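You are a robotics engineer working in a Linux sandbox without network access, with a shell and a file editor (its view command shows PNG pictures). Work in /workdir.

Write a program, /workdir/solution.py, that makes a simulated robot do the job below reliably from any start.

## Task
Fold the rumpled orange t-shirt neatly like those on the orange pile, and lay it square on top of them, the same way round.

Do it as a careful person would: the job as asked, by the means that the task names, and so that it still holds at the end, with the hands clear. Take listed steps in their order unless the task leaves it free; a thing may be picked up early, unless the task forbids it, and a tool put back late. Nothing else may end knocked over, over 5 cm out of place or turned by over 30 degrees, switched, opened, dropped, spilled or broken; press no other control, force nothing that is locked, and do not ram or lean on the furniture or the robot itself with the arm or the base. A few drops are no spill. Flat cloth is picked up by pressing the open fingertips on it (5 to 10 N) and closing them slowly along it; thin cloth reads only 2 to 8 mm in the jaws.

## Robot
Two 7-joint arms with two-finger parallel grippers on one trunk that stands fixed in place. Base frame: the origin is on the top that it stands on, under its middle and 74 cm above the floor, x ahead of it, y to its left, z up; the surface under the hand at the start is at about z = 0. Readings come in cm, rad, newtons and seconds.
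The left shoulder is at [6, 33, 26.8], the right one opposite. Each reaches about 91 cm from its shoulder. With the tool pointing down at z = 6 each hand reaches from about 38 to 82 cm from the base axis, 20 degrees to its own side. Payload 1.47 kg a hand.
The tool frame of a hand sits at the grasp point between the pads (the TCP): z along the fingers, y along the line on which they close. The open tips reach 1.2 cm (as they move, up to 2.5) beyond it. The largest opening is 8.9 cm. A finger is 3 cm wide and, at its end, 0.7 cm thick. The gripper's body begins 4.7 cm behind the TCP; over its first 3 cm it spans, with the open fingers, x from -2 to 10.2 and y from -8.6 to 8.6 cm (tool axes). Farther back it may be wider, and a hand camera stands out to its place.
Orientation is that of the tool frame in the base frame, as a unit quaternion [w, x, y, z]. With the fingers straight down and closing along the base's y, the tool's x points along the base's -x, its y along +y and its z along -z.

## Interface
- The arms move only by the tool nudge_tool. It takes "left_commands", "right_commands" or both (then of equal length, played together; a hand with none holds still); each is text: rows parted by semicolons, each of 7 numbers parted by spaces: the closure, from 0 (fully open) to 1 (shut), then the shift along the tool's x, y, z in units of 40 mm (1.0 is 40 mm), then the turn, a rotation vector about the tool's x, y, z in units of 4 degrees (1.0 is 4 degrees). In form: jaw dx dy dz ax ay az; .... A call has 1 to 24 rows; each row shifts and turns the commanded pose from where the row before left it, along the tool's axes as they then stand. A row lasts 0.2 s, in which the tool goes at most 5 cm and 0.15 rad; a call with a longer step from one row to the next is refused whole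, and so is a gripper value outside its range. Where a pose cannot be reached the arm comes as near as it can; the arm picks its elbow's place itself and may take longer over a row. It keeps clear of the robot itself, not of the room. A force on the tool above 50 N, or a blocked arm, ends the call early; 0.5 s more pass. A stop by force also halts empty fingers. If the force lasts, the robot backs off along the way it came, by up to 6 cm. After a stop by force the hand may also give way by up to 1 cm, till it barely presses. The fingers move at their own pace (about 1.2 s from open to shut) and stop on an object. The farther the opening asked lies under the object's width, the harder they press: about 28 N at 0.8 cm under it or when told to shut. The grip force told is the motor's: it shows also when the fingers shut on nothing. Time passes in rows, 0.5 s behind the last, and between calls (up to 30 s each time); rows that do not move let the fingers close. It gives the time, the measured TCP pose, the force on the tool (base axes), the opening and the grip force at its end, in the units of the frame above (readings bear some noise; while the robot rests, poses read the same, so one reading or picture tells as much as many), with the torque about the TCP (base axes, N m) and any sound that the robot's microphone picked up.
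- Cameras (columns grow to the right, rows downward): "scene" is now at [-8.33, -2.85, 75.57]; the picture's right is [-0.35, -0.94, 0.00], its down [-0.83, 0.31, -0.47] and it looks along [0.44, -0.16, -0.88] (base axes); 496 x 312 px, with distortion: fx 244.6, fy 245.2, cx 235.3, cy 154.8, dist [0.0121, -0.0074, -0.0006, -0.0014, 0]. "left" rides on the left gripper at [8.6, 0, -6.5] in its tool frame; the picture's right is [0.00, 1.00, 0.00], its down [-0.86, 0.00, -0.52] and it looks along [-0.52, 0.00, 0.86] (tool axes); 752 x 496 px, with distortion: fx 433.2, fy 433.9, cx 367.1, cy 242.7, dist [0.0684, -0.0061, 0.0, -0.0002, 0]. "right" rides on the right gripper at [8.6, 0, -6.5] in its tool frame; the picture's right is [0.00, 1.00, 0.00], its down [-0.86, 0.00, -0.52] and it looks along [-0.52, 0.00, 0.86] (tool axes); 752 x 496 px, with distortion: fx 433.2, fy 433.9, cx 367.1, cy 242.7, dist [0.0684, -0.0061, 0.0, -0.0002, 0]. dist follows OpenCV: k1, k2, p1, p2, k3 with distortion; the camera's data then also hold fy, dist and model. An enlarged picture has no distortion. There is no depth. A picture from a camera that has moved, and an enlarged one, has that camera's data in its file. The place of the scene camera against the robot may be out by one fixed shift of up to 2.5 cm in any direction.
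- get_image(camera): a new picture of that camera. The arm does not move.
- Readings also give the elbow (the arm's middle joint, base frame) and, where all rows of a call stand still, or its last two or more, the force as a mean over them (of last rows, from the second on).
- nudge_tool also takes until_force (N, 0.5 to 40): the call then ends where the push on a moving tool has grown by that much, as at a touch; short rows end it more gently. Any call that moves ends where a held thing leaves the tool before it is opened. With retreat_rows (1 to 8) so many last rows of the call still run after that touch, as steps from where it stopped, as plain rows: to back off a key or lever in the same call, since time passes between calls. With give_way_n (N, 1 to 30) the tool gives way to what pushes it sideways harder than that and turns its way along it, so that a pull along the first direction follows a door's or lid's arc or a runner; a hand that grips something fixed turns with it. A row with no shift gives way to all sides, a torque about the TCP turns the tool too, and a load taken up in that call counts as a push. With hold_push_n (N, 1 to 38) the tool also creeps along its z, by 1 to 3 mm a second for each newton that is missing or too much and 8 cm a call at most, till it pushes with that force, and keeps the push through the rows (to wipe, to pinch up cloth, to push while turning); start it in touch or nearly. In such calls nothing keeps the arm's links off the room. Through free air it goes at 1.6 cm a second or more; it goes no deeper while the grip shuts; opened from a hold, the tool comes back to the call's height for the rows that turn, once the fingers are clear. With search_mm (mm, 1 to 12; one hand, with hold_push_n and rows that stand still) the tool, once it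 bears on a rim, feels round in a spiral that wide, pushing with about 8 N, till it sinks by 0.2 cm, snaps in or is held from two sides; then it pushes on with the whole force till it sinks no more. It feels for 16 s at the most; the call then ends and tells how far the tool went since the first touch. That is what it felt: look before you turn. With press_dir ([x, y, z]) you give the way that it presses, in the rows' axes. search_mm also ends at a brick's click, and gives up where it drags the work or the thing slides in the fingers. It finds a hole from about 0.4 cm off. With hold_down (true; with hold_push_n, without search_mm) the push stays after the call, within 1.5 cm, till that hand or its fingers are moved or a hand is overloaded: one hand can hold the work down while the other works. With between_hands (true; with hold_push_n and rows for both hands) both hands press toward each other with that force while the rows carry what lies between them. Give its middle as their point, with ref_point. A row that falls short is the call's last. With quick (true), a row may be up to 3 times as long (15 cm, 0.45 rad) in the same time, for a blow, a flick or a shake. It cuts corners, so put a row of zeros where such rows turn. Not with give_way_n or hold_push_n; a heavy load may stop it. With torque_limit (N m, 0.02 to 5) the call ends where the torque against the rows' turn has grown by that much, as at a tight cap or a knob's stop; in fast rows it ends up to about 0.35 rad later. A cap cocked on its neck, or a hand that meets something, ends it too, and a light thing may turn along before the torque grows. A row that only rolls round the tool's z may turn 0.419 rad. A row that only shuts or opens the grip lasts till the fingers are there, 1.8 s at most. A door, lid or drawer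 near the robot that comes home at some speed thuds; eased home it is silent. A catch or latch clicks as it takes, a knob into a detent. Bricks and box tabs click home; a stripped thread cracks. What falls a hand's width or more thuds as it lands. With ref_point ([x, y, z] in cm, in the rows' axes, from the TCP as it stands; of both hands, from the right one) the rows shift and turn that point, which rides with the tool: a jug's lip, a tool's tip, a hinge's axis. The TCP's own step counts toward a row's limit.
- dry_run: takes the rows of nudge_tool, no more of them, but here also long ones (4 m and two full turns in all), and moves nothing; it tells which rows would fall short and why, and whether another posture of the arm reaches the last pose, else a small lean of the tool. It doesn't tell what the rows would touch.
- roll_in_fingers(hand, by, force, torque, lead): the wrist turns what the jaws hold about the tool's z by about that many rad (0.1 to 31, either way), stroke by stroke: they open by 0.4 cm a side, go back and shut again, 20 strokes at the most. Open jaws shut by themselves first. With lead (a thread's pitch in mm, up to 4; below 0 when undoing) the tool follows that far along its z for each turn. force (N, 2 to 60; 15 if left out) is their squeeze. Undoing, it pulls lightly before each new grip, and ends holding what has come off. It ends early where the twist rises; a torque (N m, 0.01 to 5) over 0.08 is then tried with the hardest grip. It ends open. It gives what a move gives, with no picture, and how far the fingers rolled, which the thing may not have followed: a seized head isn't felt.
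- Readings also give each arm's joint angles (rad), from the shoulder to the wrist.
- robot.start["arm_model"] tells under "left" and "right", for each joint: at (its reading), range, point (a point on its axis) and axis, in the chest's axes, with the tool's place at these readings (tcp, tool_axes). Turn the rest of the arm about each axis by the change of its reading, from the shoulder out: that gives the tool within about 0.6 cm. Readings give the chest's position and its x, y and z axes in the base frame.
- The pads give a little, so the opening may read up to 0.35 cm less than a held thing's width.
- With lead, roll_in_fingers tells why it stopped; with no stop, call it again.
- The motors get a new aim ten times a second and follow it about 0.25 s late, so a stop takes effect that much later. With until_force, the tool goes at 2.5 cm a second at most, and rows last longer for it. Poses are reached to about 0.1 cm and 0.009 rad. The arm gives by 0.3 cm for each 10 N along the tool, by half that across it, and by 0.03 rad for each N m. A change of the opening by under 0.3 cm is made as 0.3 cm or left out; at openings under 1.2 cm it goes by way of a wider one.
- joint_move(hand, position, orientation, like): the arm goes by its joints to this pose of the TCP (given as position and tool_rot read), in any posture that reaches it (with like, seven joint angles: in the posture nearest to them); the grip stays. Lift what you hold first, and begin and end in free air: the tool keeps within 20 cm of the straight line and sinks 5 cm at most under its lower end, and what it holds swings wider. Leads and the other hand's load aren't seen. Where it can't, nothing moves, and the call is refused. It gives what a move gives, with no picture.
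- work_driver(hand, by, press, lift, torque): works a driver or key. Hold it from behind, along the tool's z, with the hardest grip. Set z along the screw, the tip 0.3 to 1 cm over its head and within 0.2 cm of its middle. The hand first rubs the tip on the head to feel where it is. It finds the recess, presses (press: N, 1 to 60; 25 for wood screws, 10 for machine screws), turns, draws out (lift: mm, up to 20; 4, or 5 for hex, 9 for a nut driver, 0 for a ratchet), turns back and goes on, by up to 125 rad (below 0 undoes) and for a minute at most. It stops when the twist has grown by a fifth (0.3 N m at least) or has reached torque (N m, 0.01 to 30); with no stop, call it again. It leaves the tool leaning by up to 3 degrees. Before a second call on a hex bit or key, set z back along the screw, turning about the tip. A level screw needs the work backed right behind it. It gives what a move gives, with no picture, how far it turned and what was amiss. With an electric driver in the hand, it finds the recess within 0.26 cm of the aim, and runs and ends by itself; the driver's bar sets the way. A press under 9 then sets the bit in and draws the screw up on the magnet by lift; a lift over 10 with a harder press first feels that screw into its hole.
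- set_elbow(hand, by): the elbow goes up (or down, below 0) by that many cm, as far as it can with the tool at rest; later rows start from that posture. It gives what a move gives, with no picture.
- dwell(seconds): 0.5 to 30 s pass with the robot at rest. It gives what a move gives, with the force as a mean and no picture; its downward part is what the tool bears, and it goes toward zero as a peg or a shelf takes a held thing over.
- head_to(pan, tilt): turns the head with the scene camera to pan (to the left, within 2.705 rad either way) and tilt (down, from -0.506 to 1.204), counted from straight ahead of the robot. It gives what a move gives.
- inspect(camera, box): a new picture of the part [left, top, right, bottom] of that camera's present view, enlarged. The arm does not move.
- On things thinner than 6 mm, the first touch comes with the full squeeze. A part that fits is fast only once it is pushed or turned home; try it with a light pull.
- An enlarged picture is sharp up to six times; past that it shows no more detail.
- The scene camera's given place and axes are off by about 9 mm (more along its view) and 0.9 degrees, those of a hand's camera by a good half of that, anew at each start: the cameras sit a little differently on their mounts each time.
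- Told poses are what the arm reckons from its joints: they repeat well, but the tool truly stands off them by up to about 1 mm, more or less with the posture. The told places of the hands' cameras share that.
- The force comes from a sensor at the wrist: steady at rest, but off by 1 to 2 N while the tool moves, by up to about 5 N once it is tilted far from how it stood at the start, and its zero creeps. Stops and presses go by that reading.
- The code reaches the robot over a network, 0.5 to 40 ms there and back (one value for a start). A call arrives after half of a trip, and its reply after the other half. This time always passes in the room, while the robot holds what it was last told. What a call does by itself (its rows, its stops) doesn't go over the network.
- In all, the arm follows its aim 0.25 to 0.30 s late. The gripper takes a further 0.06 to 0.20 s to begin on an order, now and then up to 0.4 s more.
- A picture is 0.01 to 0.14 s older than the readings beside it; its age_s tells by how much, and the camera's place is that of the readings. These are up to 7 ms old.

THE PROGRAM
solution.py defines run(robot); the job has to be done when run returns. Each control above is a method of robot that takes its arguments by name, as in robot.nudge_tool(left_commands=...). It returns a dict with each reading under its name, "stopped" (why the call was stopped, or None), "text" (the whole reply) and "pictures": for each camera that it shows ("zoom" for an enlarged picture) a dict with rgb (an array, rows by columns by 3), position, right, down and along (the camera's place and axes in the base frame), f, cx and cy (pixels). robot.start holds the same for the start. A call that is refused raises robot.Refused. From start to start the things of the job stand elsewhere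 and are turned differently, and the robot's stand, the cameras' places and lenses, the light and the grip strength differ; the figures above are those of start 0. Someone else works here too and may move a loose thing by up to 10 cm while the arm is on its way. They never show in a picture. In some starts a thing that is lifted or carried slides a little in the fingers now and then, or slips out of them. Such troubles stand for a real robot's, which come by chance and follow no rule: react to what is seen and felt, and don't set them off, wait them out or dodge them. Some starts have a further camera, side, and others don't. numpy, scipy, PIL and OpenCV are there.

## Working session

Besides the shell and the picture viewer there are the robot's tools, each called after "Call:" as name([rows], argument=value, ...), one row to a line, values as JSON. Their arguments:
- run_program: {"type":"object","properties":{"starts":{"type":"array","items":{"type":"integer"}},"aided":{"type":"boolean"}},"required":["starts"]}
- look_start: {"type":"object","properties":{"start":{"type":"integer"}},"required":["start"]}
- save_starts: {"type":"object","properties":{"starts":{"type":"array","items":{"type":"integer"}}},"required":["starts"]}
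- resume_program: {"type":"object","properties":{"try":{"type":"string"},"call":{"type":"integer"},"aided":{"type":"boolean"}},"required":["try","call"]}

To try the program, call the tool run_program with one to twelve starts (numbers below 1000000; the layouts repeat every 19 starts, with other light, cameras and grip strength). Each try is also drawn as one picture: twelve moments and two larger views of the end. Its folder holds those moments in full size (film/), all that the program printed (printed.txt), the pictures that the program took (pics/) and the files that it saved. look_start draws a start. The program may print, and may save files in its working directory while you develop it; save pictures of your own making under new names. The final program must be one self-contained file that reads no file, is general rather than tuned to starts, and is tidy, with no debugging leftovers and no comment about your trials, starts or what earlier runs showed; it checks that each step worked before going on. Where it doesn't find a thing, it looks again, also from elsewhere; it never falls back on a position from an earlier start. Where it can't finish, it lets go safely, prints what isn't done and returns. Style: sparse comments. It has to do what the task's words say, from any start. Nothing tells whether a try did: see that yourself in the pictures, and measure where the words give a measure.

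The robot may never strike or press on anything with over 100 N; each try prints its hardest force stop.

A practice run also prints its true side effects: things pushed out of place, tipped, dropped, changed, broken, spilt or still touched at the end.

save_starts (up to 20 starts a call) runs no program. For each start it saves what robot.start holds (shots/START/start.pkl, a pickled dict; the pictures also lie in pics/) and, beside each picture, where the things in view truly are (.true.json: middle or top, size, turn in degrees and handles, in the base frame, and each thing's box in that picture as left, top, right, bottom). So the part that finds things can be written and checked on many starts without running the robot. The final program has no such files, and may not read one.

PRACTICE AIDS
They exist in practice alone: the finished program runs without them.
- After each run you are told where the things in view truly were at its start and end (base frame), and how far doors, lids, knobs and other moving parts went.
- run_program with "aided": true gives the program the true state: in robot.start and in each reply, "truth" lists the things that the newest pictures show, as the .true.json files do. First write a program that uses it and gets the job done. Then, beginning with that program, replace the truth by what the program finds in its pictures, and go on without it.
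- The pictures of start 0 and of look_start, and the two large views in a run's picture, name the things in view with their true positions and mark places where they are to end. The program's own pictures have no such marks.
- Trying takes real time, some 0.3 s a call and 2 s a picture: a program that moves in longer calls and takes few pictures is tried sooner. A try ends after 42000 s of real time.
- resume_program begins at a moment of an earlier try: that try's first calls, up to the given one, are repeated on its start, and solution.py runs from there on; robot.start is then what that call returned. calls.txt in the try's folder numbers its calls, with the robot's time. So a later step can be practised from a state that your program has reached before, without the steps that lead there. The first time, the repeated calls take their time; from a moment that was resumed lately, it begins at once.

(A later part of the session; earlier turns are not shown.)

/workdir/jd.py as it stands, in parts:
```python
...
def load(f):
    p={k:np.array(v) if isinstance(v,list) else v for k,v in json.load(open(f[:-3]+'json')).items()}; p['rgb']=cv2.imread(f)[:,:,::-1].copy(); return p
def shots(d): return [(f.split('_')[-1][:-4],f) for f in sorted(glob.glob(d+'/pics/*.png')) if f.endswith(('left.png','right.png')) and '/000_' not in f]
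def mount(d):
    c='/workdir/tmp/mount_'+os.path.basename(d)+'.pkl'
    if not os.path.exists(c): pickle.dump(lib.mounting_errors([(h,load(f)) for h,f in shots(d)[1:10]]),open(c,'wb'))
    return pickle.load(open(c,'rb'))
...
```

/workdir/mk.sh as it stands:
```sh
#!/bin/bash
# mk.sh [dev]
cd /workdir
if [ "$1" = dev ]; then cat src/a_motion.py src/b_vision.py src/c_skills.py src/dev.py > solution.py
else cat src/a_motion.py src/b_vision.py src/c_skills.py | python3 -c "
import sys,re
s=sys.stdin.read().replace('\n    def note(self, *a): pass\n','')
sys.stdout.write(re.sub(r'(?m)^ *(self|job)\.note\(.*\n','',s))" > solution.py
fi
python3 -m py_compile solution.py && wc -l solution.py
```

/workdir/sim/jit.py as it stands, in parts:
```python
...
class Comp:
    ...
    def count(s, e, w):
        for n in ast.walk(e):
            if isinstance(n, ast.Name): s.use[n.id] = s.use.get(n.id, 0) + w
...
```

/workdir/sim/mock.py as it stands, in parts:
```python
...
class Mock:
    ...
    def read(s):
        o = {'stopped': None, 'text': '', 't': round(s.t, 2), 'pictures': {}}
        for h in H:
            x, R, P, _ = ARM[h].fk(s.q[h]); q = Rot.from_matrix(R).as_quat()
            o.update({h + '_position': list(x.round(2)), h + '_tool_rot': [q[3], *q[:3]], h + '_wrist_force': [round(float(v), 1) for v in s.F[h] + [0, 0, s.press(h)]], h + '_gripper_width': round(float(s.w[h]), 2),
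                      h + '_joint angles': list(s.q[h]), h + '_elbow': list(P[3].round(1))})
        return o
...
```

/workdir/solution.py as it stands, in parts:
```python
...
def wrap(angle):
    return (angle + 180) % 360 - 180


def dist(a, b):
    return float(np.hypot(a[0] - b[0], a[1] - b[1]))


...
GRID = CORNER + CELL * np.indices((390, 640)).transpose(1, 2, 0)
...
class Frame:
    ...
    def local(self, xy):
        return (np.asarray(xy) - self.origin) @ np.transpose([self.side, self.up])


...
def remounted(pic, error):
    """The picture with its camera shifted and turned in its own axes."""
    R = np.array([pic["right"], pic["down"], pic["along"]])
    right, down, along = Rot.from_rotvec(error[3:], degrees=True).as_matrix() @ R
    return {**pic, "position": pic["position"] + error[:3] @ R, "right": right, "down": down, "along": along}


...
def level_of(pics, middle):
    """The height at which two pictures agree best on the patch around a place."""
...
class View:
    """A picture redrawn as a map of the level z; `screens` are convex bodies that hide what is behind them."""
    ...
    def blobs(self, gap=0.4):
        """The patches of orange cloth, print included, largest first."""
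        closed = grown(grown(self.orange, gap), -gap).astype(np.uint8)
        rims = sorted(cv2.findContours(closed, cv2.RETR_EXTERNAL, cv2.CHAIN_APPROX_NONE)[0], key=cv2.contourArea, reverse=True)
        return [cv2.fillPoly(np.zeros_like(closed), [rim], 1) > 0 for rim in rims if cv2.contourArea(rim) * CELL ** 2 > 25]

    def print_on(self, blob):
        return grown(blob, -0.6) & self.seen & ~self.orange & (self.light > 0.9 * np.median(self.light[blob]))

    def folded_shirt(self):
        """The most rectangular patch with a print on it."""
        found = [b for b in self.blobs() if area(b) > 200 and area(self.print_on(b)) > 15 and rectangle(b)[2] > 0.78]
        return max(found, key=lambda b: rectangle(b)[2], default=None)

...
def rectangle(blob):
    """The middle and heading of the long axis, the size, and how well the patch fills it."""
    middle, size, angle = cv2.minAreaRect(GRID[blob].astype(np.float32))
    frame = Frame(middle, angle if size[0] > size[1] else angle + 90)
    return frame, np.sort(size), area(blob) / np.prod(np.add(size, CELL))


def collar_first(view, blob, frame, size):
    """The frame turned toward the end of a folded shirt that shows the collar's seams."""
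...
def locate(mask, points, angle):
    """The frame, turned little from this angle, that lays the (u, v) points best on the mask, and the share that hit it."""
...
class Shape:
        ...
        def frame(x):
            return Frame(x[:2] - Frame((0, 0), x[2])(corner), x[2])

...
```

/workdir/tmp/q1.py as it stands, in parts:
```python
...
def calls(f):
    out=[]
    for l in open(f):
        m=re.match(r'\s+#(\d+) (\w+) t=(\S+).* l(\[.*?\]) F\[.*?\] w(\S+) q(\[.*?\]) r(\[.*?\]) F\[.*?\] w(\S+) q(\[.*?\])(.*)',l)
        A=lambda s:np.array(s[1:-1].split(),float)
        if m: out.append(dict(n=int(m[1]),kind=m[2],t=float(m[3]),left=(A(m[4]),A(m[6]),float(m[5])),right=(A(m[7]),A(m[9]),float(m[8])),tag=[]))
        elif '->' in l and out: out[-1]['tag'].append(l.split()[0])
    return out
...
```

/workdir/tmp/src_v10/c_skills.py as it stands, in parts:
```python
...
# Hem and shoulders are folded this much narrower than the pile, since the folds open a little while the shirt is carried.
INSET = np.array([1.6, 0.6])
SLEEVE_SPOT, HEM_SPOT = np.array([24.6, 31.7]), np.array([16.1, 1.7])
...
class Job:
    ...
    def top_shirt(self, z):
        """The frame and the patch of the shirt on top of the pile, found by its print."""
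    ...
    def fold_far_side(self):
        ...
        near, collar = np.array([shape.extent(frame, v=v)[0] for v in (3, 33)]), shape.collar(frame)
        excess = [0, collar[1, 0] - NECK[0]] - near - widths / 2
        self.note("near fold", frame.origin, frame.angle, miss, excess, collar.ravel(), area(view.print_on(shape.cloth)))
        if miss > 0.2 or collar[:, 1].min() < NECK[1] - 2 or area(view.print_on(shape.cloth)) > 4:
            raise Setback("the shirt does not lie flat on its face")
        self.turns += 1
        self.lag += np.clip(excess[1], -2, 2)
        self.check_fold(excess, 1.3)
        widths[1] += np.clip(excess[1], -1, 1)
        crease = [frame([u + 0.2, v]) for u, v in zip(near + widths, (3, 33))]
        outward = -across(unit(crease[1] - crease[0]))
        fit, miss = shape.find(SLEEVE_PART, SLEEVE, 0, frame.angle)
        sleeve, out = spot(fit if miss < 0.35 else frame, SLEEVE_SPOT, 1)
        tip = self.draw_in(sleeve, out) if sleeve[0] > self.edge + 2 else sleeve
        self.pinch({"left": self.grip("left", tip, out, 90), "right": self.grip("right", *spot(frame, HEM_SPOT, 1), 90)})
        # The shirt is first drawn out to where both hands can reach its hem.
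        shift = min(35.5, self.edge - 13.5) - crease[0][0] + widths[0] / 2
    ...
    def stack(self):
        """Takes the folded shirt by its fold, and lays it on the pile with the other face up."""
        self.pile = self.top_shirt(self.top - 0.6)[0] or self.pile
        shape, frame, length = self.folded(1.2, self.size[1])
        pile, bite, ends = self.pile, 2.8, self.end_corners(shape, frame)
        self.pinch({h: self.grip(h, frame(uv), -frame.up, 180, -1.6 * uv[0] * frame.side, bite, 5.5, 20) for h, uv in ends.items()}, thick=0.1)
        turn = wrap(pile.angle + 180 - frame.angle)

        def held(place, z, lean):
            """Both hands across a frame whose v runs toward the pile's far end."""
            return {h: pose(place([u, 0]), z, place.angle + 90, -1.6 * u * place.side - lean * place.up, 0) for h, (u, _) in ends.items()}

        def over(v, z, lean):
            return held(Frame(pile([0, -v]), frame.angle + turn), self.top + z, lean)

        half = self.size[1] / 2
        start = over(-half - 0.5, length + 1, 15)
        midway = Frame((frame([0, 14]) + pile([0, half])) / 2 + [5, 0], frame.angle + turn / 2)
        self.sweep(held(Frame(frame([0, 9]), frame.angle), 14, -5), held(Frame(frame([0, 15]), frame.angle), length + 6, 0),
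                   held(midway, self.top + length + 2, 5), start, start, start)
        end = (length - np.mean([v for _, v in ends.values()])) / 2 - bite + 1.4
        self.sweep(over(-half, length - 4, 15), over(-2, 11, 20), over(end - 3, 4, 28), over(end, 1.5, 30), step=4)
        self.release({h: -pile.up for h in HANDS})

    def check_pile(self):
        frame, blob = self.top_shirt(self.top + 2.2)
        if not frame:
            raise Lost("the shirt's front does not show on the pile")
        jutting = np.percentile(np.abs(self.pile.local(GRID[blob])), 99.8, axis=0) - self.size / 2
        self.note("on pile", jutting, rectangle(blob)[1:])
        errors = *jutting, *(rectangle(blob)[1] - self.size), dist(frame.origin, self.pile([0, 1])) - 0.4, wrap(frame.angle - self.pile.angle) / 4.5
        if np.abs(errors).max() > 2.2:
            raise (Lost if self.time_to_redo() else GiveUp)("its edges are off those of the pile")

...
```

```bash
cd /workdir; python3 - <<'E'
import glob
for d in sorted(glob.glob('runs/022_start*')):
    L=[l.split() for l in open(d+'/calls.txt') if l[0].isdigit()]
    t=[float(l[1]) for l in L]; s=''
    for i in range(len(L)-24,len(L)):
        s+=' | ' if L[i][3]=='get_image' else (' J' if L[i][3]=='joint_move' else ' ')+'%.1f'%(t[i]-t[i-1])
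    print(d[-4:],s)
print()
for d in sorted(glob.glob('runs/022_start*')):
    L=[l.split() for l in open(d+'/calls.txt') if l[0].isdigit()]
    t=[float(l[1]) for l in L]; s=''
    for i in range(1,62):
        s+='|' if L[i][3]=='get_image' else (' J' if L[i][3]=='joint_move' else ' E' if L[i][3]=='set_elbow' else ' ')+'%.1f'%(t[i]-t[i-1])
    print(d[-4:],s)
E
```

```text
1000  |  3.1 1.4 1.1 1.6 3.7 1.6 3.2 J2.2 J1.2 |  2.5 |  3.0 1.4 1.0 1.6 3.5 2.6 2.6 2.4 |  2.5 J1.0
1001  J1.4 |  2.8 1.4 1.0 1.5 3.9 2.2 2.3 J1.6 |  2.6 |  2.8 1.4 0.9 1.6 3.6 2.7 2.6 2.7 J1.6 |  2.5
1002  2.2 J2.6 |  3.5 1.3 0.9 2.3 3.9 1.5 3.1 |  3.3 |  3.0 1.4 0.9 1.5 4.0 2.7 3.2 2.4 J1.4 |  2.4
1003  J1.2 |  3.0 1.4 1.0 0.9 1.6 3.9 1.6 2.0 |  2.3 |  2.7 1.4 0.9 1.6 3.4 2.4 2.2 3.1 J2.4 |  2.5
1004  3.8 1.4 1.0 1.5 3.8 1.6 2.3 J1.6 J1.3 |  2.6 |  3.2 1.4 0.9 1.6 5.0 2.5 2.5 2.6 J1.2 J3.8 |  2.4
1005  J4.1 |  4.1 1.3 0.9 1.5 4.7 2.3 2.3 |  2.5 |  3.4 1.4 1.0 1.7 3.3 2.7 2.5 2.1 J1.4 |  2.5 J0.7
1006  |  3.0 1.4 0.9 2.1 3.7 1.7 3.1 J1.8 J1.9 |  2.6 |  2.9 1.3 1.0 1.5 3.3 2.4 2.1 3.0 J1.9 |  2.7
1007  2.2 |  3.4 1.4 1.0 1.6 4.0 1.6 2.5 J2.0 |  2.6 |  3.6 1.4 1.0 2.7 3.8 2.6 2.6 2.6 J1.5 |  2.6
1008  2.2 |  3.6 1.4 0.9 1.6 3.8 1.5 2.3 J1.3 |  2.6 |  2.6 1.4 0.9 1.6 3.3 2.6 2.2 2.4 J1.1 |  2.4
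1009  |  3.8 1.5 0.9 2.1 4.5 1.7 3.1 J1.2 J2.0 |  2.5 |  3.3 1.3 1.0 1.5 3.7 2.5 2.7 2.9 |  2.5 J1.0
1010  2.5 J2.5 |  3.9 1.3 1.0 1.6 4.0 1.7 2.5 |  2.5 |  3.2 1.4 0.9 1.6 3.6 2.8 2.7 2.6 J1.4 |  2.6
1011  J1.1 |  3.7 1.3 1.0 1.5 4.6 2.2 2.1 J1.1 |  2.3 |  2.9 1.3 1.0 1.5 3.4 2.6 2.3 2.4 J1.2 |  2.6

1000 | 1.3 0.8|| 2.2 0.8|| 3.0 0.8|| 1.4 0.7| 2.2 0.8|| 4.5 J1.2| 1.7 2.2 1.4 0.9 2.4 3.0 4.1| 3.0 1.4 1.5 3.2 4.2 2.6 2.0 J2.0| 2.6 1.3 1.0 1.6 2.9 4.2 2.6 2.0 J0.9| 3.1 2.8| 2.6 2.1 1.4 1.0 0.9 1.0 2.1 3.0
1001  J1.0| 1.2 0.8|| 2.2 0.8|| 3.0 0.7|| 1.7 0.7| 2.4 0.7|| 3.6| 1.8 2.4 1.3 1.0 0.9 2.1 2.9 3.9| 2.2 1.3 1.6 3.0 4.3 2.6 2.0 J1.8| 3.1 2.0| 1.8 2.3 1.4 0.9 1.0 0.9 1.6 2.9 4.6| 2.8 1.3 1.6 3.0 4.3 2.6 2.1
1002 | 1.3 0.7|| 2.2 0.7|| 3.0 0.7|| 1.3 0.7| 2.3 0.7|| 4.8 J1.1| 1.7 2.7 2.1 0.9 1.0 2.0 2.9 4.1| 2.7 1.4 1.5 3.1 3.9 2.6 1.8| 3.2 2.0| 1.8 2.7 1.3 1.0 1.5 3.0 4.1| 2.8 1.3 1.5 2.9 4.0 2.5 2.0| 2.6 2.1
1003  J1.0| 1.2 0.8|| 2.2 0.7|| 3.0 0.8|| 1.7 0.8| 3.0 1.5|| 3.8| 1.9 2.3 1.4 1.0 1.0 1.5 2.8 3.6| 2.3 1.3 1.6 3.0 4.4 2.5 2.1 J2.0| 3.0 2.4 1.4 1.6 2.5 1.9 2.2 J2.0 3.7| 2.2 1.4 1.0 1.5 3.8 5.2 2.6 2.4 J3.4|
1004 | 1.3 0.7|| 2.2 0.8|| 3.0 0.7|| 1.3 0.8| 2.3 0.8|| 3.8| 1.6 2.3 1.3 1.0 1.0 1.5 3.0 4.6| 3.0 1.4 2.1 1.1 3.0 3.8| 2.2 1.4 1.5 3.0 4.5 2.7 1.9 J1.9| 3.2 2.4 1.4 1.5 2.6 1.6 2.1 J2.0 3.9| 2.3 1.3 1.0 1.5
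1005  J1.2| 1.3 0.7|| 2.1 0.8|| 2.9 0.8|| 1.3 0.8| 2.2 0.8|| 3.9| 1.7 2.2 1.3 0.9 0.9 2.1 2.7 4.5| 3.0 1.3 1.5 3.0 5.1 2.5 1.9 J3.0| 2.9 2.4 1.3 1.6 2.5 1.6 2.4 J2.0 3.7| 2.3 1.4 0.9 1.5 3.7 5.3 2.6 1.8 J3.5|
1006  J1.4| 1.2 0.7|| 2.2 0.7|| 3.0 0.7|| 2.3 1.5| 2.1 0.8|| 3.7| 1.8 2.3 1.4 0.9 0.9 1.6 2.9 3.4| 2.0 1.3 1.5 3.0 4.1 2.6 2.0 J1.5| 3.1 2.4 1.3 1.6 2.5 2.3 2.3 4.1| 2.8 1.3 0.9 1.6 3.5 4.9 2.5 2.0 J0.8| 3.5
1007  J1.6 J1.4| 1.2 0.8|| 2.2 0.8|| 3.0 0.7|| 1.4 0.8| 2.4 0.8|| 3.8| 1.9 2.2 1.4 1.5 2.9 4.6| 2.9 1.4 1.6 3.0 4.4 2.6 1.9| 3.1 2.4 1.4 1.6 2.6 1.5 2.2 4.2| 2.1 1.4 1.6 3.1 4.4 2.6 1.9| 3.5 1.4 2.1 3.6 4.4
1008  J1.0| 1.2 0.8|| 2.1 0.8|| 3.0 0.7|| 1.8 0.7| 2.3 0.8|| 3.9| 1.7 2.2 1.3 1.0 1.0 1.5 2.9 3.6| 2.2 1.4 1.5 3.1 4.2 2.5 2.2 J1.6| 3.0 2.4 1.3 1.6 2.6 2.1 2.2 J1.9 4.4| 3.0 1.3 1.6 3.4 4.2 2.6 2.6 J2.3| 3.6
1009  J1.2 J1.4| 1.2 0.8|| 2.2 0.7|| 3.0 0.7|| 2.1 1.5| 2.1 0.8|| 3.2| 1.8 1.9 1.3 1.0 0.9 2.1 2.9 4.5| 3.0 1.3 1.6 7.4 2.9 4.7| 2.9 1.4 1.5 3.3 4.4 2.5 2.6 J2.2| 2.9 2.5 1.4 1.5 2.6 1.6 2.3 4.6| 2.9 1.4 1.5
1010 | 1.3 0.8|| 2.2 0.8|| 3.0 0.8|| 1.4 0.8| 2.4 0.8|| 3.5 J1.1| 1.6 2.2 1.4 1.0 0.9 2.2 2.8 4.5| 3.0 1.4 1.6 3.0 5.2 2.8 1.8 J1.9| 3.0 3.2 1.4 2.1 2.6 1.5 2.2 4.7| 2.9 1.4 1.5 3.3 4.4 2.5 1.9 J0.8| 3.5 1.3
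1011 | 1.3 0.7|| 2.1 0.8|| 3.0 0.8|| 2.4 1.5| 2.3 0.8|| 3.8| 1.7 2.3 1.4 0.9 1.6 2.8 4.3| 3.0 1.4 1.6 3.7 5.1 2.6 E0.8 E0.9 2.0 J2.0| 2.6 1.3 1.0 1.6 3.4 1.9 J0.8 3.3 3.2 2.3| 1.7 2.3 1.4 1.1 0.9 2.2 2.6 4.3|
```

```bash
cd /workdir; python3 - <<'E'
p='src/c_skills.py'; s=open(p).read()
def rep(a,b):
    global s
    assert s.count(a)==1,a
    s=s.replace(a,b)
rep("INSET = np.array([1.6, 0.6])","INSET = np.array([2.8, 1.2])")
rep("widths[1] += np.clip(excess[1], -1, 1)","widths[1] += np.clip(excess[1], -0.5, 0.5)")
rep("/ 2 - bite + 1.4","/ 2 - bite + 1.1")
rep("self.top_shirt(self.top + 2.2)","self.top_shirt(self.top + 1.3)")
rep("""        errors = *jutting, *(rectangle(blob)[1] - self.size), dist(frame.origin, self.pile([0, 1])) - 0.4, wrap(frame.angle - self.pile.angle) / 4.5
        if np.abs(errors).max() > 2.2:
""","""        oversize, turn = rectangle(blob)[1] - self.size, wrap(frame.angle - self.pile.angle)
        if jutting.max() > 1.5 or np.abs(oversize).max() > 2.3 or dist(frame.origin, self.pile([0, 1])) > 2.6 or abs(turn) > 10:
""")
open(p,'w').write(s)
E
cat > rp.py <<'E'
"""rp.py run starts: replays survey + final check of a clean run from its pictures"""
import sys,numpy as np,lib,importlib
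from jd import *
import solution as S
np.set_printoptions(precision=1,suppress=True)
for s in sys.argv[2:]:
    d=f'/workdir/runs/{sys.argv[1]}_start{s}'; m=mount(d); sh=shots(d); P=[S.remounted(load(f),m[h]) for h,f in sh[1:10]]
    v=S.View(load(sh[0][1]),5); b=v.folded_shirt(); mark=S.GRID[v.print_on(b)].mean(0)
    top=S.level_of([P[2],P[7]],mark); v=S.View(P[4],top-0.6); b=v.folded_shirt(); fr,size,_=S.rectangle(b); pile=S.collar_first(v,b,fr,size); em=pile.local(S.GRID[v.print_on(b)])
    L=[f for h,f in sh if h=='left'][-2:]
    def ts(f,z):
        v=S.View(S.remounted(load(f),m['left']),z)
        for b in v.blobs():
            fr,match=S.locate(v.print_on(b),em,pile.angle)
            if match>0.55: return fr,b
    pile=ts(L[0],top-0.6)[0]; fr,b=ts(L[1],top+1.3)
    print(s,'top %.1f'%top,size,'jut',np.percentile(np.abs(pile.local(S.GRID[b])),99.8,axis=0)-size/2,'over',S.rectangle(b)[1]-size,'print',pile.local(fr.origin),'turn %.1f'%S.wrap(fr.angle-pile.angle))
E
./mk.sh; python3 rp.py 022 $(seq 1000 1011)
```

```text
1053 solution.py
1000 top 5.3 [18.6 22.2] jut [0.9 1.4] over [0.8 2.2] print [0.9 1.1] turn -3.0
1001 top 5.4 [18.4 22.4] jut [0.9 0.8] over [1.7 1.2] print [-0.2  0.8] turn 4.5
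1002 top 5.6 [18.4 22.4] jut [1.3 0.7] over [2.3 1. ] print [-0.4  1.2] turn 4.5
1003 top 5.3 [18.5 22.5] jut [0.5 0.8] over [0.7 0.5] print [0.2 0.2] turn 6.0
1004 top 5.4 [18.5 22.3] jut [2.  0.4] over [2.5 0.8] print [0.1 0.9] turn 1.5
1005 top 5.1 [18.7 22.3] jut [1.  1.4] over [2.3 1.9] print [-0.2  0.5] turn 0.0
1006 top 5.6 [18.3 22.2] jut [1.  1.1] over [2.4 0.3] print [ 0.1 -0.3] turn 1.5
1007 top 5.6 [18.7 22.3] jut [1.8 0.9] over [2.5 0.9] print [1.1 0.7] turn -3.0
1008 top 5.5 [18.3 22.2] jut [1.1 0.6] over [1.6 1.4] print [0.2 1.5] turn 3.0
1009 top 5.3 [18.5 22.3] jut [0.9 1. ] over [1.2 2. ] print [-0.3  0.9] turn 1.5
1010 top 5.4 [18.7 22.3] jut [1.7 1.1] over [2.4 1.8] print [-0.6  1.2] turn 3.0
1011 top 5.4 [18.4 22.3] jut [1.2 0.9] over [2.1 1.5] print [-0.4  0.9] turn 0.0
```

```bash
cd /workdir; sed -i 's/np.abs(oversize).max() > 2.3 or dist(frame.origin, self.pile(\[0, 1\])) > 2.6/np.abs(oversize).max() > 2.5 or dist(frame.origin, self.pile([0, 1])) > 2.5/' src/c_skills.py; ./mk.sh; diff solution.py tmp/solution_v10.py; cat sim/go.py | head -40; cd sim; export SUB=$'self.tries = self.turns = 0=>self.tries = 0\n        self.turns = 7;allowed * (1 if=>allowed * (9 if;if flat and area=>if area'; timeout 200 python3 go.py 4 "flat=((33,-35),0,1)" | tail -30 | cut -c1-220
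```

```text
1053 solution.py
512c512
< INSET = np.array([2.8, 1.2])
---
> INSET = np.array([1.6, 0.6])
929c929
<         widths[1] += np.clip(excess[1], -0.5, 0.5)
---
>         widths[1] += np.clip(excess[1], -1, 1)
1008c1008
<         end = (length - np.mean([v for _, v in ends.values()])) / 2 - bite + 1.1
---
>         end = (length - np.mean([v for _, v in ends.values()])) / 2 - bite + 1.4
1013c1013
<         frame, blob = self.top_shirt(self.top + 1.3)
---
>         frame, blob = self.top_shirt(self.top + 2.2)
1017,1018c1017,1018
<         oversize, turn = rectangle(blob)[1] - self.size, wrap(frame.angle - self.pile.angle)
<         if jutting.max() > 1.5 or np.abs(oversize).max() > 2.5 or dist(frame.origin, self.pile([0, 1])) > 2.5 or abs(turn) > 10:
---
>         errors = *jutting, *(rectangle(blob)[1] - self.size), dist(frame.origin, self.pile([0, 1])) - 0.4, wrap(frame.angle - self.pile.angle) / 4.5
>         if np.abs(errors).max() > 2.2:
"""usage: go.py start [key=value ...]; runs the sources on the mock, with a film in tmp/f<start>.png"""
import sys,time,types,mock,pk,numpy as np,cv2,pickle
np.set_printoptions(precision=1,suppress=True,linewidth=220)
def relax(s):
    import os
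    for a,b in (('NECK[1] - 2 or','NECK[1] - 6 or'),('- NECK[1] - 1) > 3.5','- NECK[1] - 1) > 7'),('shape.cloth)) > 4','shape.cloth)) > 20'),('half).max() > 2.7','half).max() > 3.7'),('miss > 0.2 or','miss > 0.5 or')): s=s.replace(a,b)
    for kv in os.environ.get('SUB','').split(';'):
        if kv: a,b=kv.split('=>'); assert a in s; s=s.replace(a,b)
    return s
def load():
    S=types.ModuleType('S'); src=''.join(open(f'/workdir/src/{n}.py').read() for n in ('a_motion','b_vision','c_skills')); src=relax(src); open('/workdir/tmp/all.py','w').write(src)
    exec(compile(src,'/workdir/tmp/all.py','exec'),S.__dict__); return S
TOP=((34,0,125),(34,0,0),(1,0,0),760)
import os; TAG=os.environ.get('TAG','a')
NAMES=['H','H','S','S','N']
def held(m,h):
    G=m.grip[h]
    if not G: return '-'
    uv=mock.C.UV[G['i']]; c=uv.mean(0)
    return '(%.0f,%.0f%s%s w%.2f)'%(*c,' spread' if np.ptp(uv,axis=0).max()>8 else '',{2:' F',1:' B',3:''}[int(2*(mock.C.SIDE[G['i']]>=0).any()+(mock.C.SIDE[G['i']]<=0).any())],G['w'])
def hook(S,m,quiet=False,after=('take_tip','shake_out','bring_back','lay_out','lay_by_side','fold_near_side','fold_far_side','fold_hem','stack')):
    fmt=lambda a:[np.round(x,2) if isinstance(x,(float,np.floating,list)) else x for x in a]
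    S.Job.note=lambda self,*a: print('  t=%.0f'%m.t,*fmt(a))
    def wrap(n,snap):
        f=getattr(S.Job,n)
        def g(self,*a,**k):
            try: r=f(self,*a,**k); return r
            except Exception: r='FAIL'; raise
            finally:
                if not quiet: print('t=%.0f'%m.t,n,*fmt([r] if isinstance(r,(bool,float,str,np.bool_)) else []),held(m,'left'),held(m,'right'),'x%d'%mock.C.crossings(),flush=True)
                if snap: m.snap(TOP,n); film(m,f'/workdir/tmp/f{m.id}.png')
        setattr(S.Job,n,g)
    for n in after: wrap(n,True)
    wrap('pinch',False)
def film(m,out,cols=6,k=0.5): pk.grid([cv2.resize(i,None,fx=k,fy=k,interpolation=cv2.INTER_AREA) for i in m.film],cols,out)
if __name__=='__main__':
    s=int(sys.argv[1]); kw={k:eval(v) for k,v in (a.split('=') for a in sys.argv[2:])}
    S=load(); S.mounting_errors=lambda shots:{h:np.zeros(6) for h in S.HANDS}; m=mock.Mock(s,err=0,**kw); hook(S,m); t=time.time()
    try: S.run(m)
    finally:
t=41 pinch (-24,32 w0.34) (-15,1 w0.34) x63
t=46 fold_far_side - - x84
  t=50 folded [34.1 -9.4] 87.09 [18.9 40.3] 0.93 [18.4 18.4 18.7]
t=56 pinch (10,1 w0.58) (-9,1 spread w0.69) x79
t=60 fold_hem - - x3982
  t=62 print [ 0.  -0.1] 0.0 0.89
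  t=64 folded [35.1 -0.8] 84.29 [21.9 23.9] 0.85 [19.2 20.3 21.2]
t=71 pinch (10,17 spread w1.21) (-9,16 spread w1.04) x8507
t=78 stack - - x5662
  t=82 print [0. 0.] 0.0 0.39
  t=85 print [0. 0.] 0.0 0.6
  t=85 on pile [2.3 3.3] (array([22.6, 26.8]), np.float64(0.830657581358785))
  t=85 SETBACK its edges are off those of the pile
t=96 pinch (-3,40 w0.34) - x7651
t=103 bring_back - - x7775
t=114 pinch - (0,1 spread B w0.34) x7876
t=114 take_tip - (0,1 spread B w0.34) x7876
t=125 pinch (6,35 spread w0.54) (0,1 spread B w0.34) x6181
t=134 lay_out - (0,1 spread B w0.34) x7106
  t=136 held 0.95 0.9 [] 90 False
t=149 pinch - (-23,32 w0.34) x8508
t=149 take_tip - (-23,32 w0.34) x8508
t=160 pinch (14,1 w0.34) (-23,32 w0.34) x4222
t=169 lay_out - (-23,32 w0.34) x3225
  t=171 held 0.74 0.86 [41. -4.] 0 False
t=177 pinch (24,32 w0.34) (-23,32 w0.34) x3320
t=187 lay_out - (-23,32 w0.34) x2697
  t=188 held 0.55 0.54 [39.6  2.6] 0 True
t=201 pinch - (14,1 w0.34) x3770
t=201 take_tip - (14,1 w0.34) x3770
```

```bash
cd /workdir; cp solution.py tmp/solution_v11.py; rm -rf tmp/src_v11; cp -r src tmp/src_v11
```

```text
(no output)
```

Call:
run_program(starts=[1012,1013,1014,1015,1016,1017,1018,1019,1020,1021,1022,1023], aided=false)

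```text
start 1012: the program ran to its end; ended at 462 s after 238 calls; force stops 0; side effects: none; picture: runs/023_start1012/film.png
truly, at the start (base frame, cm): orange t-shirt middle [33.4, -6.4, 2.6], its own corners (two of the hem, then the upper outer ends) [[31.5, -6.0, 0.1], [35.7, -11.2, 0.1], [38.3, -14.5, 0.5], [25.9, 0.0, 0.1]], the middle of its top edge [34.9, -17.8, 0.1], 24% lying open; folded orange t-shirt middle [29.8, 32.1, 5.2], turned 87.0 degrees; folded orange t-shirt middle [28.9, 32.6, 1.0], turned 86.0 degrees; grey plug middle [35.0, -49.9, 0.6], turned 0.0 degrees; blue plug middle [43.6, -50.9, 0.5], turned 0.0 degrees; green plug middle [52.1, -48.7, 0.5], turned 0.0 degrees
truly, at the end (base frame, cm): orange t-shirt middle [30.7, 31.4, 7.6], its own corners (two of the hem, then the upper outer ends) [[24.0, 29.0, 6.8], [22.2, 36.5, 7.1], [24.7, 25.5, 8.4], [25.8, 36.5, 8.0]], the middle of its top edge [19.3, 30.7, 6.4], 27% lying open; grey plug middle [35.0, -49.9, 0.6], turned 0.0 degrees; folded orange t-shirt middle [29.8, 31.8, 5.2], turned 87.0 degrees; blue plug middle [43.6, -50.9, 0.5], turned 0.0 degrees; green plug middle [52.1, -48.7, 0.5], turned 0.0 degrees; folded orange t-shirt middle [29.5, 32.7, 3.1], turned 88.0 degrees

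start 1013: the program ran to its end; ended at 295 s after 154 calls; force stops 0; side effects: none; picture: runs/023_start1013/film.png
truly, at the start (base frame, cm): orange t-shirt middle [41.5, -6.3, 2.6], its own corners (two of the hem, then the upper outer ends) [[39.8, -5.6, 0.1], [43.0, -11.4, 0.1], [45.1, -15.1, 0.5], [35.1, 1.3, 0.1]], the middle of its top edge [41.2, -17.8, 0.1], 24% lying open; folded orange t-shirt middle [41.6, 32.7, 5.2], turned 88.0 degrees; folded orange t-shirt middle [41.3, 33.5, 3.1], turned 89.0 degrees; folded orange t-shirt middle [40.7, 33.2, 1.0], turned 86.0 degrees
truly, at the end (base frame, cm): orange t-shirt middle [43.5, 32.7, 7.8], its own corners (two of the hem, then the upper outer ends) [[35.5, 31.4, 6.7], [38.0, 36.8, 8.0], [37.6, 27.6, 8.3], [39.0, 38.4, 8.4]], the middle of its top edge [31.8, 33.1, 6.4], 27% lying open; folded orange t-shirt middle [41.6, 32.7, 5.2], turned 88.0 degrees; grey plug middle [35.0, -49.9, 0.6], turned 0.0 degrees; blue plug middle [43.6, -50.9, 0.5], turned 0.0 degrees

start 1014: the program ran to its end; ended at 248 s after 126 calls; force stops 0; side effects: none; picture: runs/023_start1014/film.png
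truly, at the start (base frame, cm): orange t-shirt middle [44.5, -19.7, 2.6], its own corners (two of the hem, then the upper outer ends) [[43.1, -18.4, 0.1], [43.9, -25.1, 0.1], [44.5, -29.2, 0.5], [41.4, -10.3, 0.1]], the middle of its top edge [39.9, -30.3, 0.1], 24% lying open; folded orange t-shirt middle [35.1, 19.3, 5.2], turned 77.0 degrees; folded orange t-shirt middle [35.0, 20.7, 3.1], turned 78.0 degrees; grey plug middle [35.0, -64.9, 0.6], turned 0.0 degrees; blue plug middle [43.6, -65.9, 0.5], turned 0.0 degrees; green plug middle [52.1, -63.7, 0.5], turned 0.0 degrees
truly, at the end (base frame, cm): orange t-shirt middle [35.9, 19.7, 7.5], its own corners (two of the hem, then the upper outer ends) [[27.2, 19.4, 6.7], [31.9, 25.9, 8.0], [29.5, 16.3, 8.2], [30.2, 25.3, 7.0]], the middle of its top edge [24.0, 21.3, 6.2], 29% lying open; folded orange t-shirt middle [35.3, 19.2, 5.2], turned 78.0 degrees

start 1015: the program ran to its end; ended at 201 s after 113 calls; force stops 0; side effects: none; picture: runs/023_start1015/film.png
truly, at the start (base frame, cm): orange t-shirt middle [34.1, -6.3, 2.6], its own corners (two of the hem, then the upper outer ends) [[32.2, -6.5, 0.1], [37.7, -10.3, 0.1], [41.1, -12.7, 0.5], [25.0, -2.3, 0.1]], the middle of its top edge [38.8, -16.8, 0.1], 24% lying open; folded orange t-shirt middle [37.0, 38.8, 5.2], turned 106.0 degrees; folded orange t-shirt middle [36.4, 39.2, 3.1], turned 107.0 degrees; folded orange t-shirt middle [36.0, 38.2, 1.0], turned 104.0 degrees; green plug middle [52.1, -48.7, 0.5], turned 0.0 degrees
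truly, at the end (base frame, cm): orange t-shirt middle [38.1, 39.2, 7.7], its own corners (two of the hem, then the upper outer ends) [[30.4, 34.4, 7.3], [30.7, 40.7, 6.9], [35.3, 31.8, 8.4], [31.1, 44.2, 8.2]], the middle of its top edge [26.8, 35.9, 6.4], 26% lying open; folded orange t-shirt middle [37.0, 38.7, 5.2], turned 106.0 degrees; grey plug middle [35.0, -49.9, 0.6], turned 0.0 degrees; blue plug middle [43.6, -50.9, 0.5], turned 0.0 degrees; folded orange t-shirt middle [36.4, 39.2, 3.1], turned 107.0 degrees

start 1016: the program ran to its end; ended at 243 s after 129 calls; force stops 0; side effects: none; picture: runs/023_start1016/film.png
truly, at the start (base frame, cm): orange t-shirt middle [29.0, -10.4, 2.6], its own corners (two of the hem, then the upper outer ends) [[27.1, -10.4, 0.1], [32.5, -14.5, 0.1], [35.8, -17.0, 0.5], [20.1, -6.1, 0.1]], the middle of its top edge [33.4, -21.0, 0.1], 24% lying open; green plug middle [47.1, -53.7, 0.5], turned 0.0 degrees; blue plug middle [38.6, -55.9, 0.5], turned 0.0 degrees; folded orange t-shirt middle [32.5, 28.2, 5.2], turned 105.0 degrees; folded orange t-shirt middle [31.5, 27.7, 1.0], turned 104.0 degrees
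truly, at the end (base frame, cm): orange t-shirt middle [33.9, 28.6, 7.6], its own corners (two of the hem, then the upper outer ends) [[27.3, 22.0, 7.3], [26.6, 28.3, 7.3], [32.0, 21.5, 8.4], [26.1, 32.1, 7.6]], the middle of its top edge [22.9, 27.1, 6.4], 26% lying open; folded orange t-shirt middle [33.0, 28.4, 5.2], turned 106.0 degrees; folded orange t-shirt middle [32.4, 28.8, 3.1], turned 107.0 degrees; blue plug middle [38.6, -55.9, 0.5], turned 0.0 degrees; grey plug middle [30.0, -54.9, 0.6], turned 0.0 degrees; green plug middle [47.1, -53.7, 0.5], turned 0.0 degrees

start 1017: the program ran to its end; ended at 566 s after 283 calls; force stops 0; side effects: none; picture: runs/023_start1017/film.png
truly, at the start (base frame, cm): orange t-shirt middle [32.9, 2.6, 2.6], its own corners (two of the hem, then the upper outer ends) [[31.3, 3.7, 0.1], [33.2, -2.7, 0.1], [34.5, -6.7, 0.5], [28.3, 11.4, 0.1]], the middle of its top edge [30.1, -8.5, 0.1], 24% lying open; folded orange t-shirt middle [29.3, 31.0, 5.2], turned 111.0 degrees; folded orange t-shirt middle [28.7, 31.7, 3.1], turned 112.0 degrees; folded orange t-shirt middle [28.4, 30.8, 1.0], turned 110.0 degrees; green plug middle [52.1, -48.7, 0.5], turned 0.0 degrees
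truly, at the end (base frame, cm): orange t-shirt middle [31.1, 31.3, 7.7], its own corners (two of the hem, then the upper outer ends) [[27.5, 24.7, 6.5], [24.3, 32.8, 6.4], [26.3, 24.2, 7.0], [24.7, 33.8, 8.0]], the middle of its top edge [19.8, 26.2, 6.4], 29% lying open; grey plug middle [35.0, -49.9, 0.6], turned 0.0 degrees; folded orange t-shirt middle [29.7, 31.1, 5.2], turned 112.0 degrees; blue plug middle [43.6, -50.9, 0.5], turned 0.0 degrees

start 1018: the program ran to its end; ended at 246 s after 128 calls; force stops 0; side effects: none; picture: runs/023_start1018/film.png
truly, at the start (base frame, cm): orange t-shirt middle [30.6, -7.1, 2.6], its own corners (two of the hem, then the upper outer ends) [[28.7, -6.7, 0.1], [32.9, -11.9, 0.1], [35.5, -15.2, 0.5], [23.0, -0.7, 0.1]], the middle of its top edge [32.1, -18.5, 0.1], 24% lying open; folded orange t-shirt middle [47.4, 26.6, 5.2], turned 89.0 degrees; folded orange t-shirt middle [46.9, 27.2, 3.1], turned 90.0 degrees; folded orange t-shirt middle [46.5, 26.8, 1.0], turned 88.0 degrees; grey plug middle [35.0, -49.9, 0.6], turned 0.0 degrees; blue plug middle [43.6, -50.9, 0.5], turned 0.0 degrees; green plug middle [52.1, -48.7, 0.5], turned 0.0 degrees
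truly, at the end (base frame, cm): orange t-shirt middle [48.9, 26.8, 7.6], its own corners (two of the hem, then the upper outer ends) [[42.1, 25.3, 7.4], [41.9, 32.4, 7.5], [42.2, 22.4, 8.2], [44.7, 31.9, 8.2]], the middle of its top edge [37.5, 25.4, 6.4], 27% lying open; grey plug middle [35.0, -49.9, 0.6], turned 0.0 degrees; blue plug middle [43.6, -50.9, 0.5], turned 0.0 degrees; folded orange t-shirt middle [47.4, 26.6, 5.2], turned 89.0 degrees; folded orange t-shirt middle [46.9, 27.2, 3.1], turned 90.0 degrees; folded orange t-shirt middle [46.5, 26.8, 1.0], turned 88.0 degrees

start 1019: the program ran to its end; ended at 257 s after 136 calls; force stops 0; side effects: none; picture: runs/023_start1019/film.png
truly, at the start (base frame, cm): orange t-shirt middle [22.1, -15.4, 2.6], its own corners (two of the hem, then the upper outer ends) [[20.2, -15.5, 0.1], [25.7, -19.4, 0.1], [29.1, -21.8, 0.5], [13.0, -11.4, 0.1]], the middle of its top edge [26.8, -25.9, 0.1], 24% lying open; green plug middle [42.1, -58.7, 0.5], turned 0.0 degrees; folded orange t-shirt middle [31.1, 19.7, 5.2], turned 90.0 degrees; folded orange t-shirt middle [30.4, 20.3, 3.1], turned 91.0 degrees; folded orange t-shirt middle [30.1, 19.9, 1.0], turned 89.0 degrees
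truly, at the end (base frame, cm): orange t-shirt middle [31.6, 20.0, 7.5], its own corners (two of the hem, then the upper outer ends) [[25.4, 16.9, 7.1], [27.6, 25.9, 8.3], [25.3, 15.1, 8.5], [25.3, 23.7, 6.4]], the middle of its top edge [19.4, 19.4, 5.1], 30% lying open; folded orange t-shirt middle [31.3, 20.1, 5.2], turned 89.0 degrees; green plug middle [42.1, -58.7, 0.5], turned 0.0 degrees; blue plug middle [33.6, -60.9, 0.5], turned 0.0 degrees

start 1020: the program ran to its end; ended at 367 s after 192 calls; force stops 0; side effects: none; picture: runs/023_start1020/film.png
truly, at the start (base frame, cm): orange t-shirt middle [30.8, 1.0, 2.6], its own corners (two of the hem, then the upper outer ends) [[29.0, 1.5, 0.1], [33.0, -3.9, 0.1], [35.5, -7.2, 0.5], [23.5, 7.7, 0.1]], the middle of its top edge [32.0, -10.4, 0.1], 24% lying open; folded orange t-shirt middle [32.1, 26.1, 5.2], turned 74.0 degrees; folded orange t-shirt middle [32.1, 27.3, 3.1], turned 75.0 degrees; folded orange t-shirt middle [31.4, 26.6, 1.0], turned 72.0 degrees; grey plug middle [35.0, -49.9, 0.6], turned 0.0 degrees; blue plug middle [43.6, -50.9, 0.5], turned 0.0 degrees; green plug middle [52.1, -48.7, 0.5], turned 0.0 degrees
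truly, at the end (base frame, cm): orange t-shirt middle [32.9, 25.4, 7.6], its own corners (two of the hem, then the upper outer ends) [[26.5, 23.3, 7.1], [28.3, 32.0, 7.1], [26.3, 20.8, 8.4], [28.1, 30.8, 7.1]], the middle of its top edge [21.3, 28.1, 6.4], 28% lying open; grey plug middle [35.0, -49.9, 0.6], turned 0.0 degrees; folded orange t-shirt middle [32.2, 26.1, 5.2], turned 74.0 degrees; blue plug middle [43.6, -50.9, 0.5], turned 0.0 degrees; green plug middle [52.1, -48.7, 0.5], turned 0.0 degrees; folded orange t-shirt middle [31.5, 26.6, 1.0], turned 73.0 degrees

start 1021: the program ran to its end; ended at 211 s after 118 calls; force stops 0; side effects: none; picture: runs/023_start1021/film.png
truly, at the start (base frame, cm): orange t-shirt middle [18.7, -12.9, 2.6], its own corners (two of the hem, then the upper outer ends) [[17.0, -12.3, 0.1], [20.5, -18.0, 0.1], [22.7, -21.5, 0.5], [12.0, -5.7, 0.1]], the middle of its top edge [19.0, -24.4, 0.1], 24% lying open; green plug middle [37.1, -63.7, 0.5], turned 0.0 degrees; folded orange t-shirt middle [28.4, 18.4, 5.2], turned 89.0 degrees; blue plug middle [28.6, -65.9, 0.5], turned 0.0 degrees; folded orange t-shirt middle [27.9, 19.0, 3.1], turned 90.0 degrees
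truly, at the end (base frame, cm): orange t-shirt middle [29.7, 19.1, 7.6], its own corners (two of the hem, then the upper outer ends) [[22.8, 15.6, 7.2], [23.8, 23.3, 7.8], [22.6, 15.9, 7.9], [25.7, 22.7, 7.7]], the middle of its top edge [18.0, 19.3, 6.4], 30% lying open

start 1022: the program ran to its end; ended at 246 s after 129 calls; force stops 0; side effects: none; picture: runs/023_start1022/film.png
truly, at the start (base frame, cm): orange t-shirt middle [34.6, 3.3, 2.6], its own corners (two of the hem, then the upper outer ends) [[32.7, 3.7, 0.1], [36.9, -1.5, 0.1], [39.5, -4.8, 0.5], [27.0, 9.7, 0.1]], the middle of its top edge [36.2, -8.1, 0.1], 24% lying open; folded orange t-shirt middle [35.8, 34.4, 5.2], turned 94.0 degrees; folded orange t-shirt middle [35.2, 34.7, 3.1], turned 95.0 degrees; folded orange t-shirt middle [34.6, 34.2, 1.0], turned 92.0 degrees
truly, at the end (base frame, cm): orange t-shirt middle [37.4, 34.3, 7.7], its own corners (two of the hem, then the upper outer ends) [[31.3, 31.1, 7.0], [30.2, 38.2, 8.4], [33.5, 27.7, 9.0], [31.2, 38.2, 8.1]], the middle of its top edge [26.0, 34.1, 6.4], 27% lying open; folded orange t-shirt middle [35.8, 34.4, 5.2], turned 94.0 degrees; grey plug middle [35.0, -49.9, 0.6], turned 0.0 degrees; blue plug middle [43.6, -50.9, 0.5], turned 0.0 degrees; folded orange t-shirt middle [35.2, 34.7, 3.1], turned 95.0 degrees; green plug middle [52.1, -48.7, 0.5], turned 0.0 degrees; folded orange t-shirt middle [34.6, 34.2, 1.0], turned 92.0 degrees

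start 1023: the program ran to its end; ended at 282 s after 143 calls; force stops 0; side effects: none; picture: runs/023_start1023/film.png
truly, at the start (base frame, cm): orange t-shirt middle [28.2, -11.3, 2.6], its own corners (two of the hem, then the upper outer ends) [[26.3, -11.0, 0.1], [30.8, -15.9, 0.1], [33.7, -19.0, 0.5], [20.2, -5.4, 0.1]], the middle of its top edge [30.6, -22.5, 0.1], 24% lying open; green plug middle [47.1, -53.7, 0.5], turned 0.0 degrees; folded orange t-shirt middle [27.5, 22.0, 5.2], turned 69.0 degrees; folded orange t-shirt middle [26.9, 22.2, 1.0], turned 67.0 degrees
truly, at the end (base frame, cm): orange t-shirt middle [28.4, 22.0, 7.7], its own corners (two of the hem, then the upper outer ends) [[21.4, 21.8, 7.1], [24.4, 30.1, 8.0], [21.1, 18.0, 8.8], [25.7, 28.1, 8.0]], the middle of its top edge [18.1, 26.4, 6.4], 27% lying open; blue plug middle [38.6, -55.9, 0.5], turned 0.0 degrees; grey plug middle [30.0, -54.9, 0.6], turned 0.0 degrees; green plug middle [47.1, -53.7, 0.5], turned 0.0 degrees; folded orange t-shirt middle [27.5, 22.0, 5.2], turned 69.0 degrees
```

```bash
cd /workdir; cat > tmp/true_023.txt <<'E'
1012 29.8 31.8 87 19.3 30.7
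1013 41.6 32.7 88 31.8 33.1
1014 35.3 19.2 78 24.0 21.3
1015 37.0 38.7 106 26.8 35.9
1016 33.0 28.4 106 22.9 27.1
1017 29.7 31.1 112 19.8 26.2
1018 47.4 26.6 89 37.5 25.4
1019 31.3 20.1 89 19.4 19.4
1020 32.2 26.1 74 21.3 28.1
1021 28.4 18.4 89 18.0 19.3
1022 35.8 34.4 94 26.0 34.1
1023 27.5 22.0 69 18.1 26.4
E
python3 jd.py 023; python3 rp.py 023 $(seq 1012 1023); wc -c runs/023_start*/printed.txt
```

```text
1012 size [19.4 23.6] edges out L R collar fold [ 1.2 -0.6  0.2  0.7] turn 3 collar off -0.6 fill 0.87
1013 size [18.8 23.6] edges out L R collar fold [-0.   0.  -0.4  1.3] turn 2 collar off 0.2 fill 0.90
1014 size [19.6 23.9] edges out L R collar fold [-0.   0.7  0.6  0.1] turn 1 collar off -0.5 fill 0.89
1015 size [18.2 23.5] edges out L R collar fold [-0.4 -0.3  0.2  0.4] turn 2 collar off 0.1 fill 0.91
1016 size [19.  22.8] edges out L R collar fold [ 0.3 -0.3 -0.3 -0. ] turn -2 collar off 1.6 fill 0.87
1017 size [19.2 24.1] edges out L R collar fold [ 0.6 -0.3  0.4  0.7] turn 3 collar off -0.3 fill 0.89
1018 size [19.5 23.3] edges out L R collar fold [ 0.4  0.2 -0.3  1.1] turn 4 collar off -1.3 fill 0.86
1019 size [19.3 24.1] edges out L R collar fold [0.3 0.1 1.  0.2] turn 2 collar off -0.8 fill 0.90
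1020 size [19.9 23.7] edges out L R collar fold [ 1.4 -0.5  0.8  0.3] turn 4 collar off 0.1 fill 0.87
1021 size [20.6 23.6] edges out L R collar fold [ 0.1  1.6 -0.2  0.9] turn 1 collar off -0.2 fill 0.88
1022 size [19.  23.4] edges out L R collar fold [ 0.3 -0.3 -0.5  1. ] turn 2 collar off 0.6 fill 0.89
1023 size [18.8 23.3] edges out L R collar fold [-0.3  0.1 -0.1  0.3] turn -1 collar off 0.6 fill 0.90
1012 top 5.6 [18.2 22.4] jut [1.1 0.6] over [1.2 1.2] print [-0.2  1.2] turn 6.0
1013 top 5.6 [18.2 22.4] jut [0.3 1.2] over [0.6 1.4] print [0.4 0.6] turn 0.0
1014 top 5.5 [18.6 22.4] jut [0.6 0.5] over [1.1 1.5] print [0.2 1.9] turn 1.5
1015 top 5.7 [18.4 22.4] jut [-0.2  0.3] over [-0.1  1. ] print [0.1 1. ] turn 1.5
1016 top 5.3 [18.4 22.4] jut [0.3 0.7] over [0.8 0.6] print [1.3 0. ] turn -4.5
1017 top 5.4 [18.3 22.3] jut [0.7 1.2] over [1.1 1.9] print [0.2 1.4] turn 3.0
1018 top 5.5 [18.2 22.4] jut [0.7 1. ] over [1.5 1. ] print [-0.8  0.8] turn 3.0
1019 top 5.4 [18.6 22.2] jut [0.5 0.9] over [0.6 2. ] print [-0.2  2.8] turn 1.5
1020 top 5.4 [18.3 22.4] jut [1.3 0.7] over [1.7 1.4] print [0.3 1.9] turn 4.5
1021 top 5.4 [18.4 22.2] jut [1.4 0.7] over [2.4 1.7] print [0.2 1.6] turn 0.0
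1022 top 5.6 [18.5 22.3] jut [0.3 0.8] over [0.5 1.2] print [0.9 0.7] turn 0.0
1023 top 5.5 [18.5 22.6] jut [0.3 0.2] over [0.3 0.9] print [0.9 1.6] turn 0.0
0 runs/023_start1012/printed.txt
0 runs/023_start1013/printed.txt
0 runs/023_start1014/printed.txt
0 runs/023_start1015/printed.txt
0 runs/023_start1016/printed.txt
0 runs/023_start1017/printed.txt
0 runs/023_start1018/printed.txt
0 runs/023_start1019/printed.txt
0 runs/023_start1020/printed.txt
0 runs/023_start1021/printed.txt
0 runs/023_start1022/printed.txt
0 runs/023_start1023/printed.txt
0 total
```

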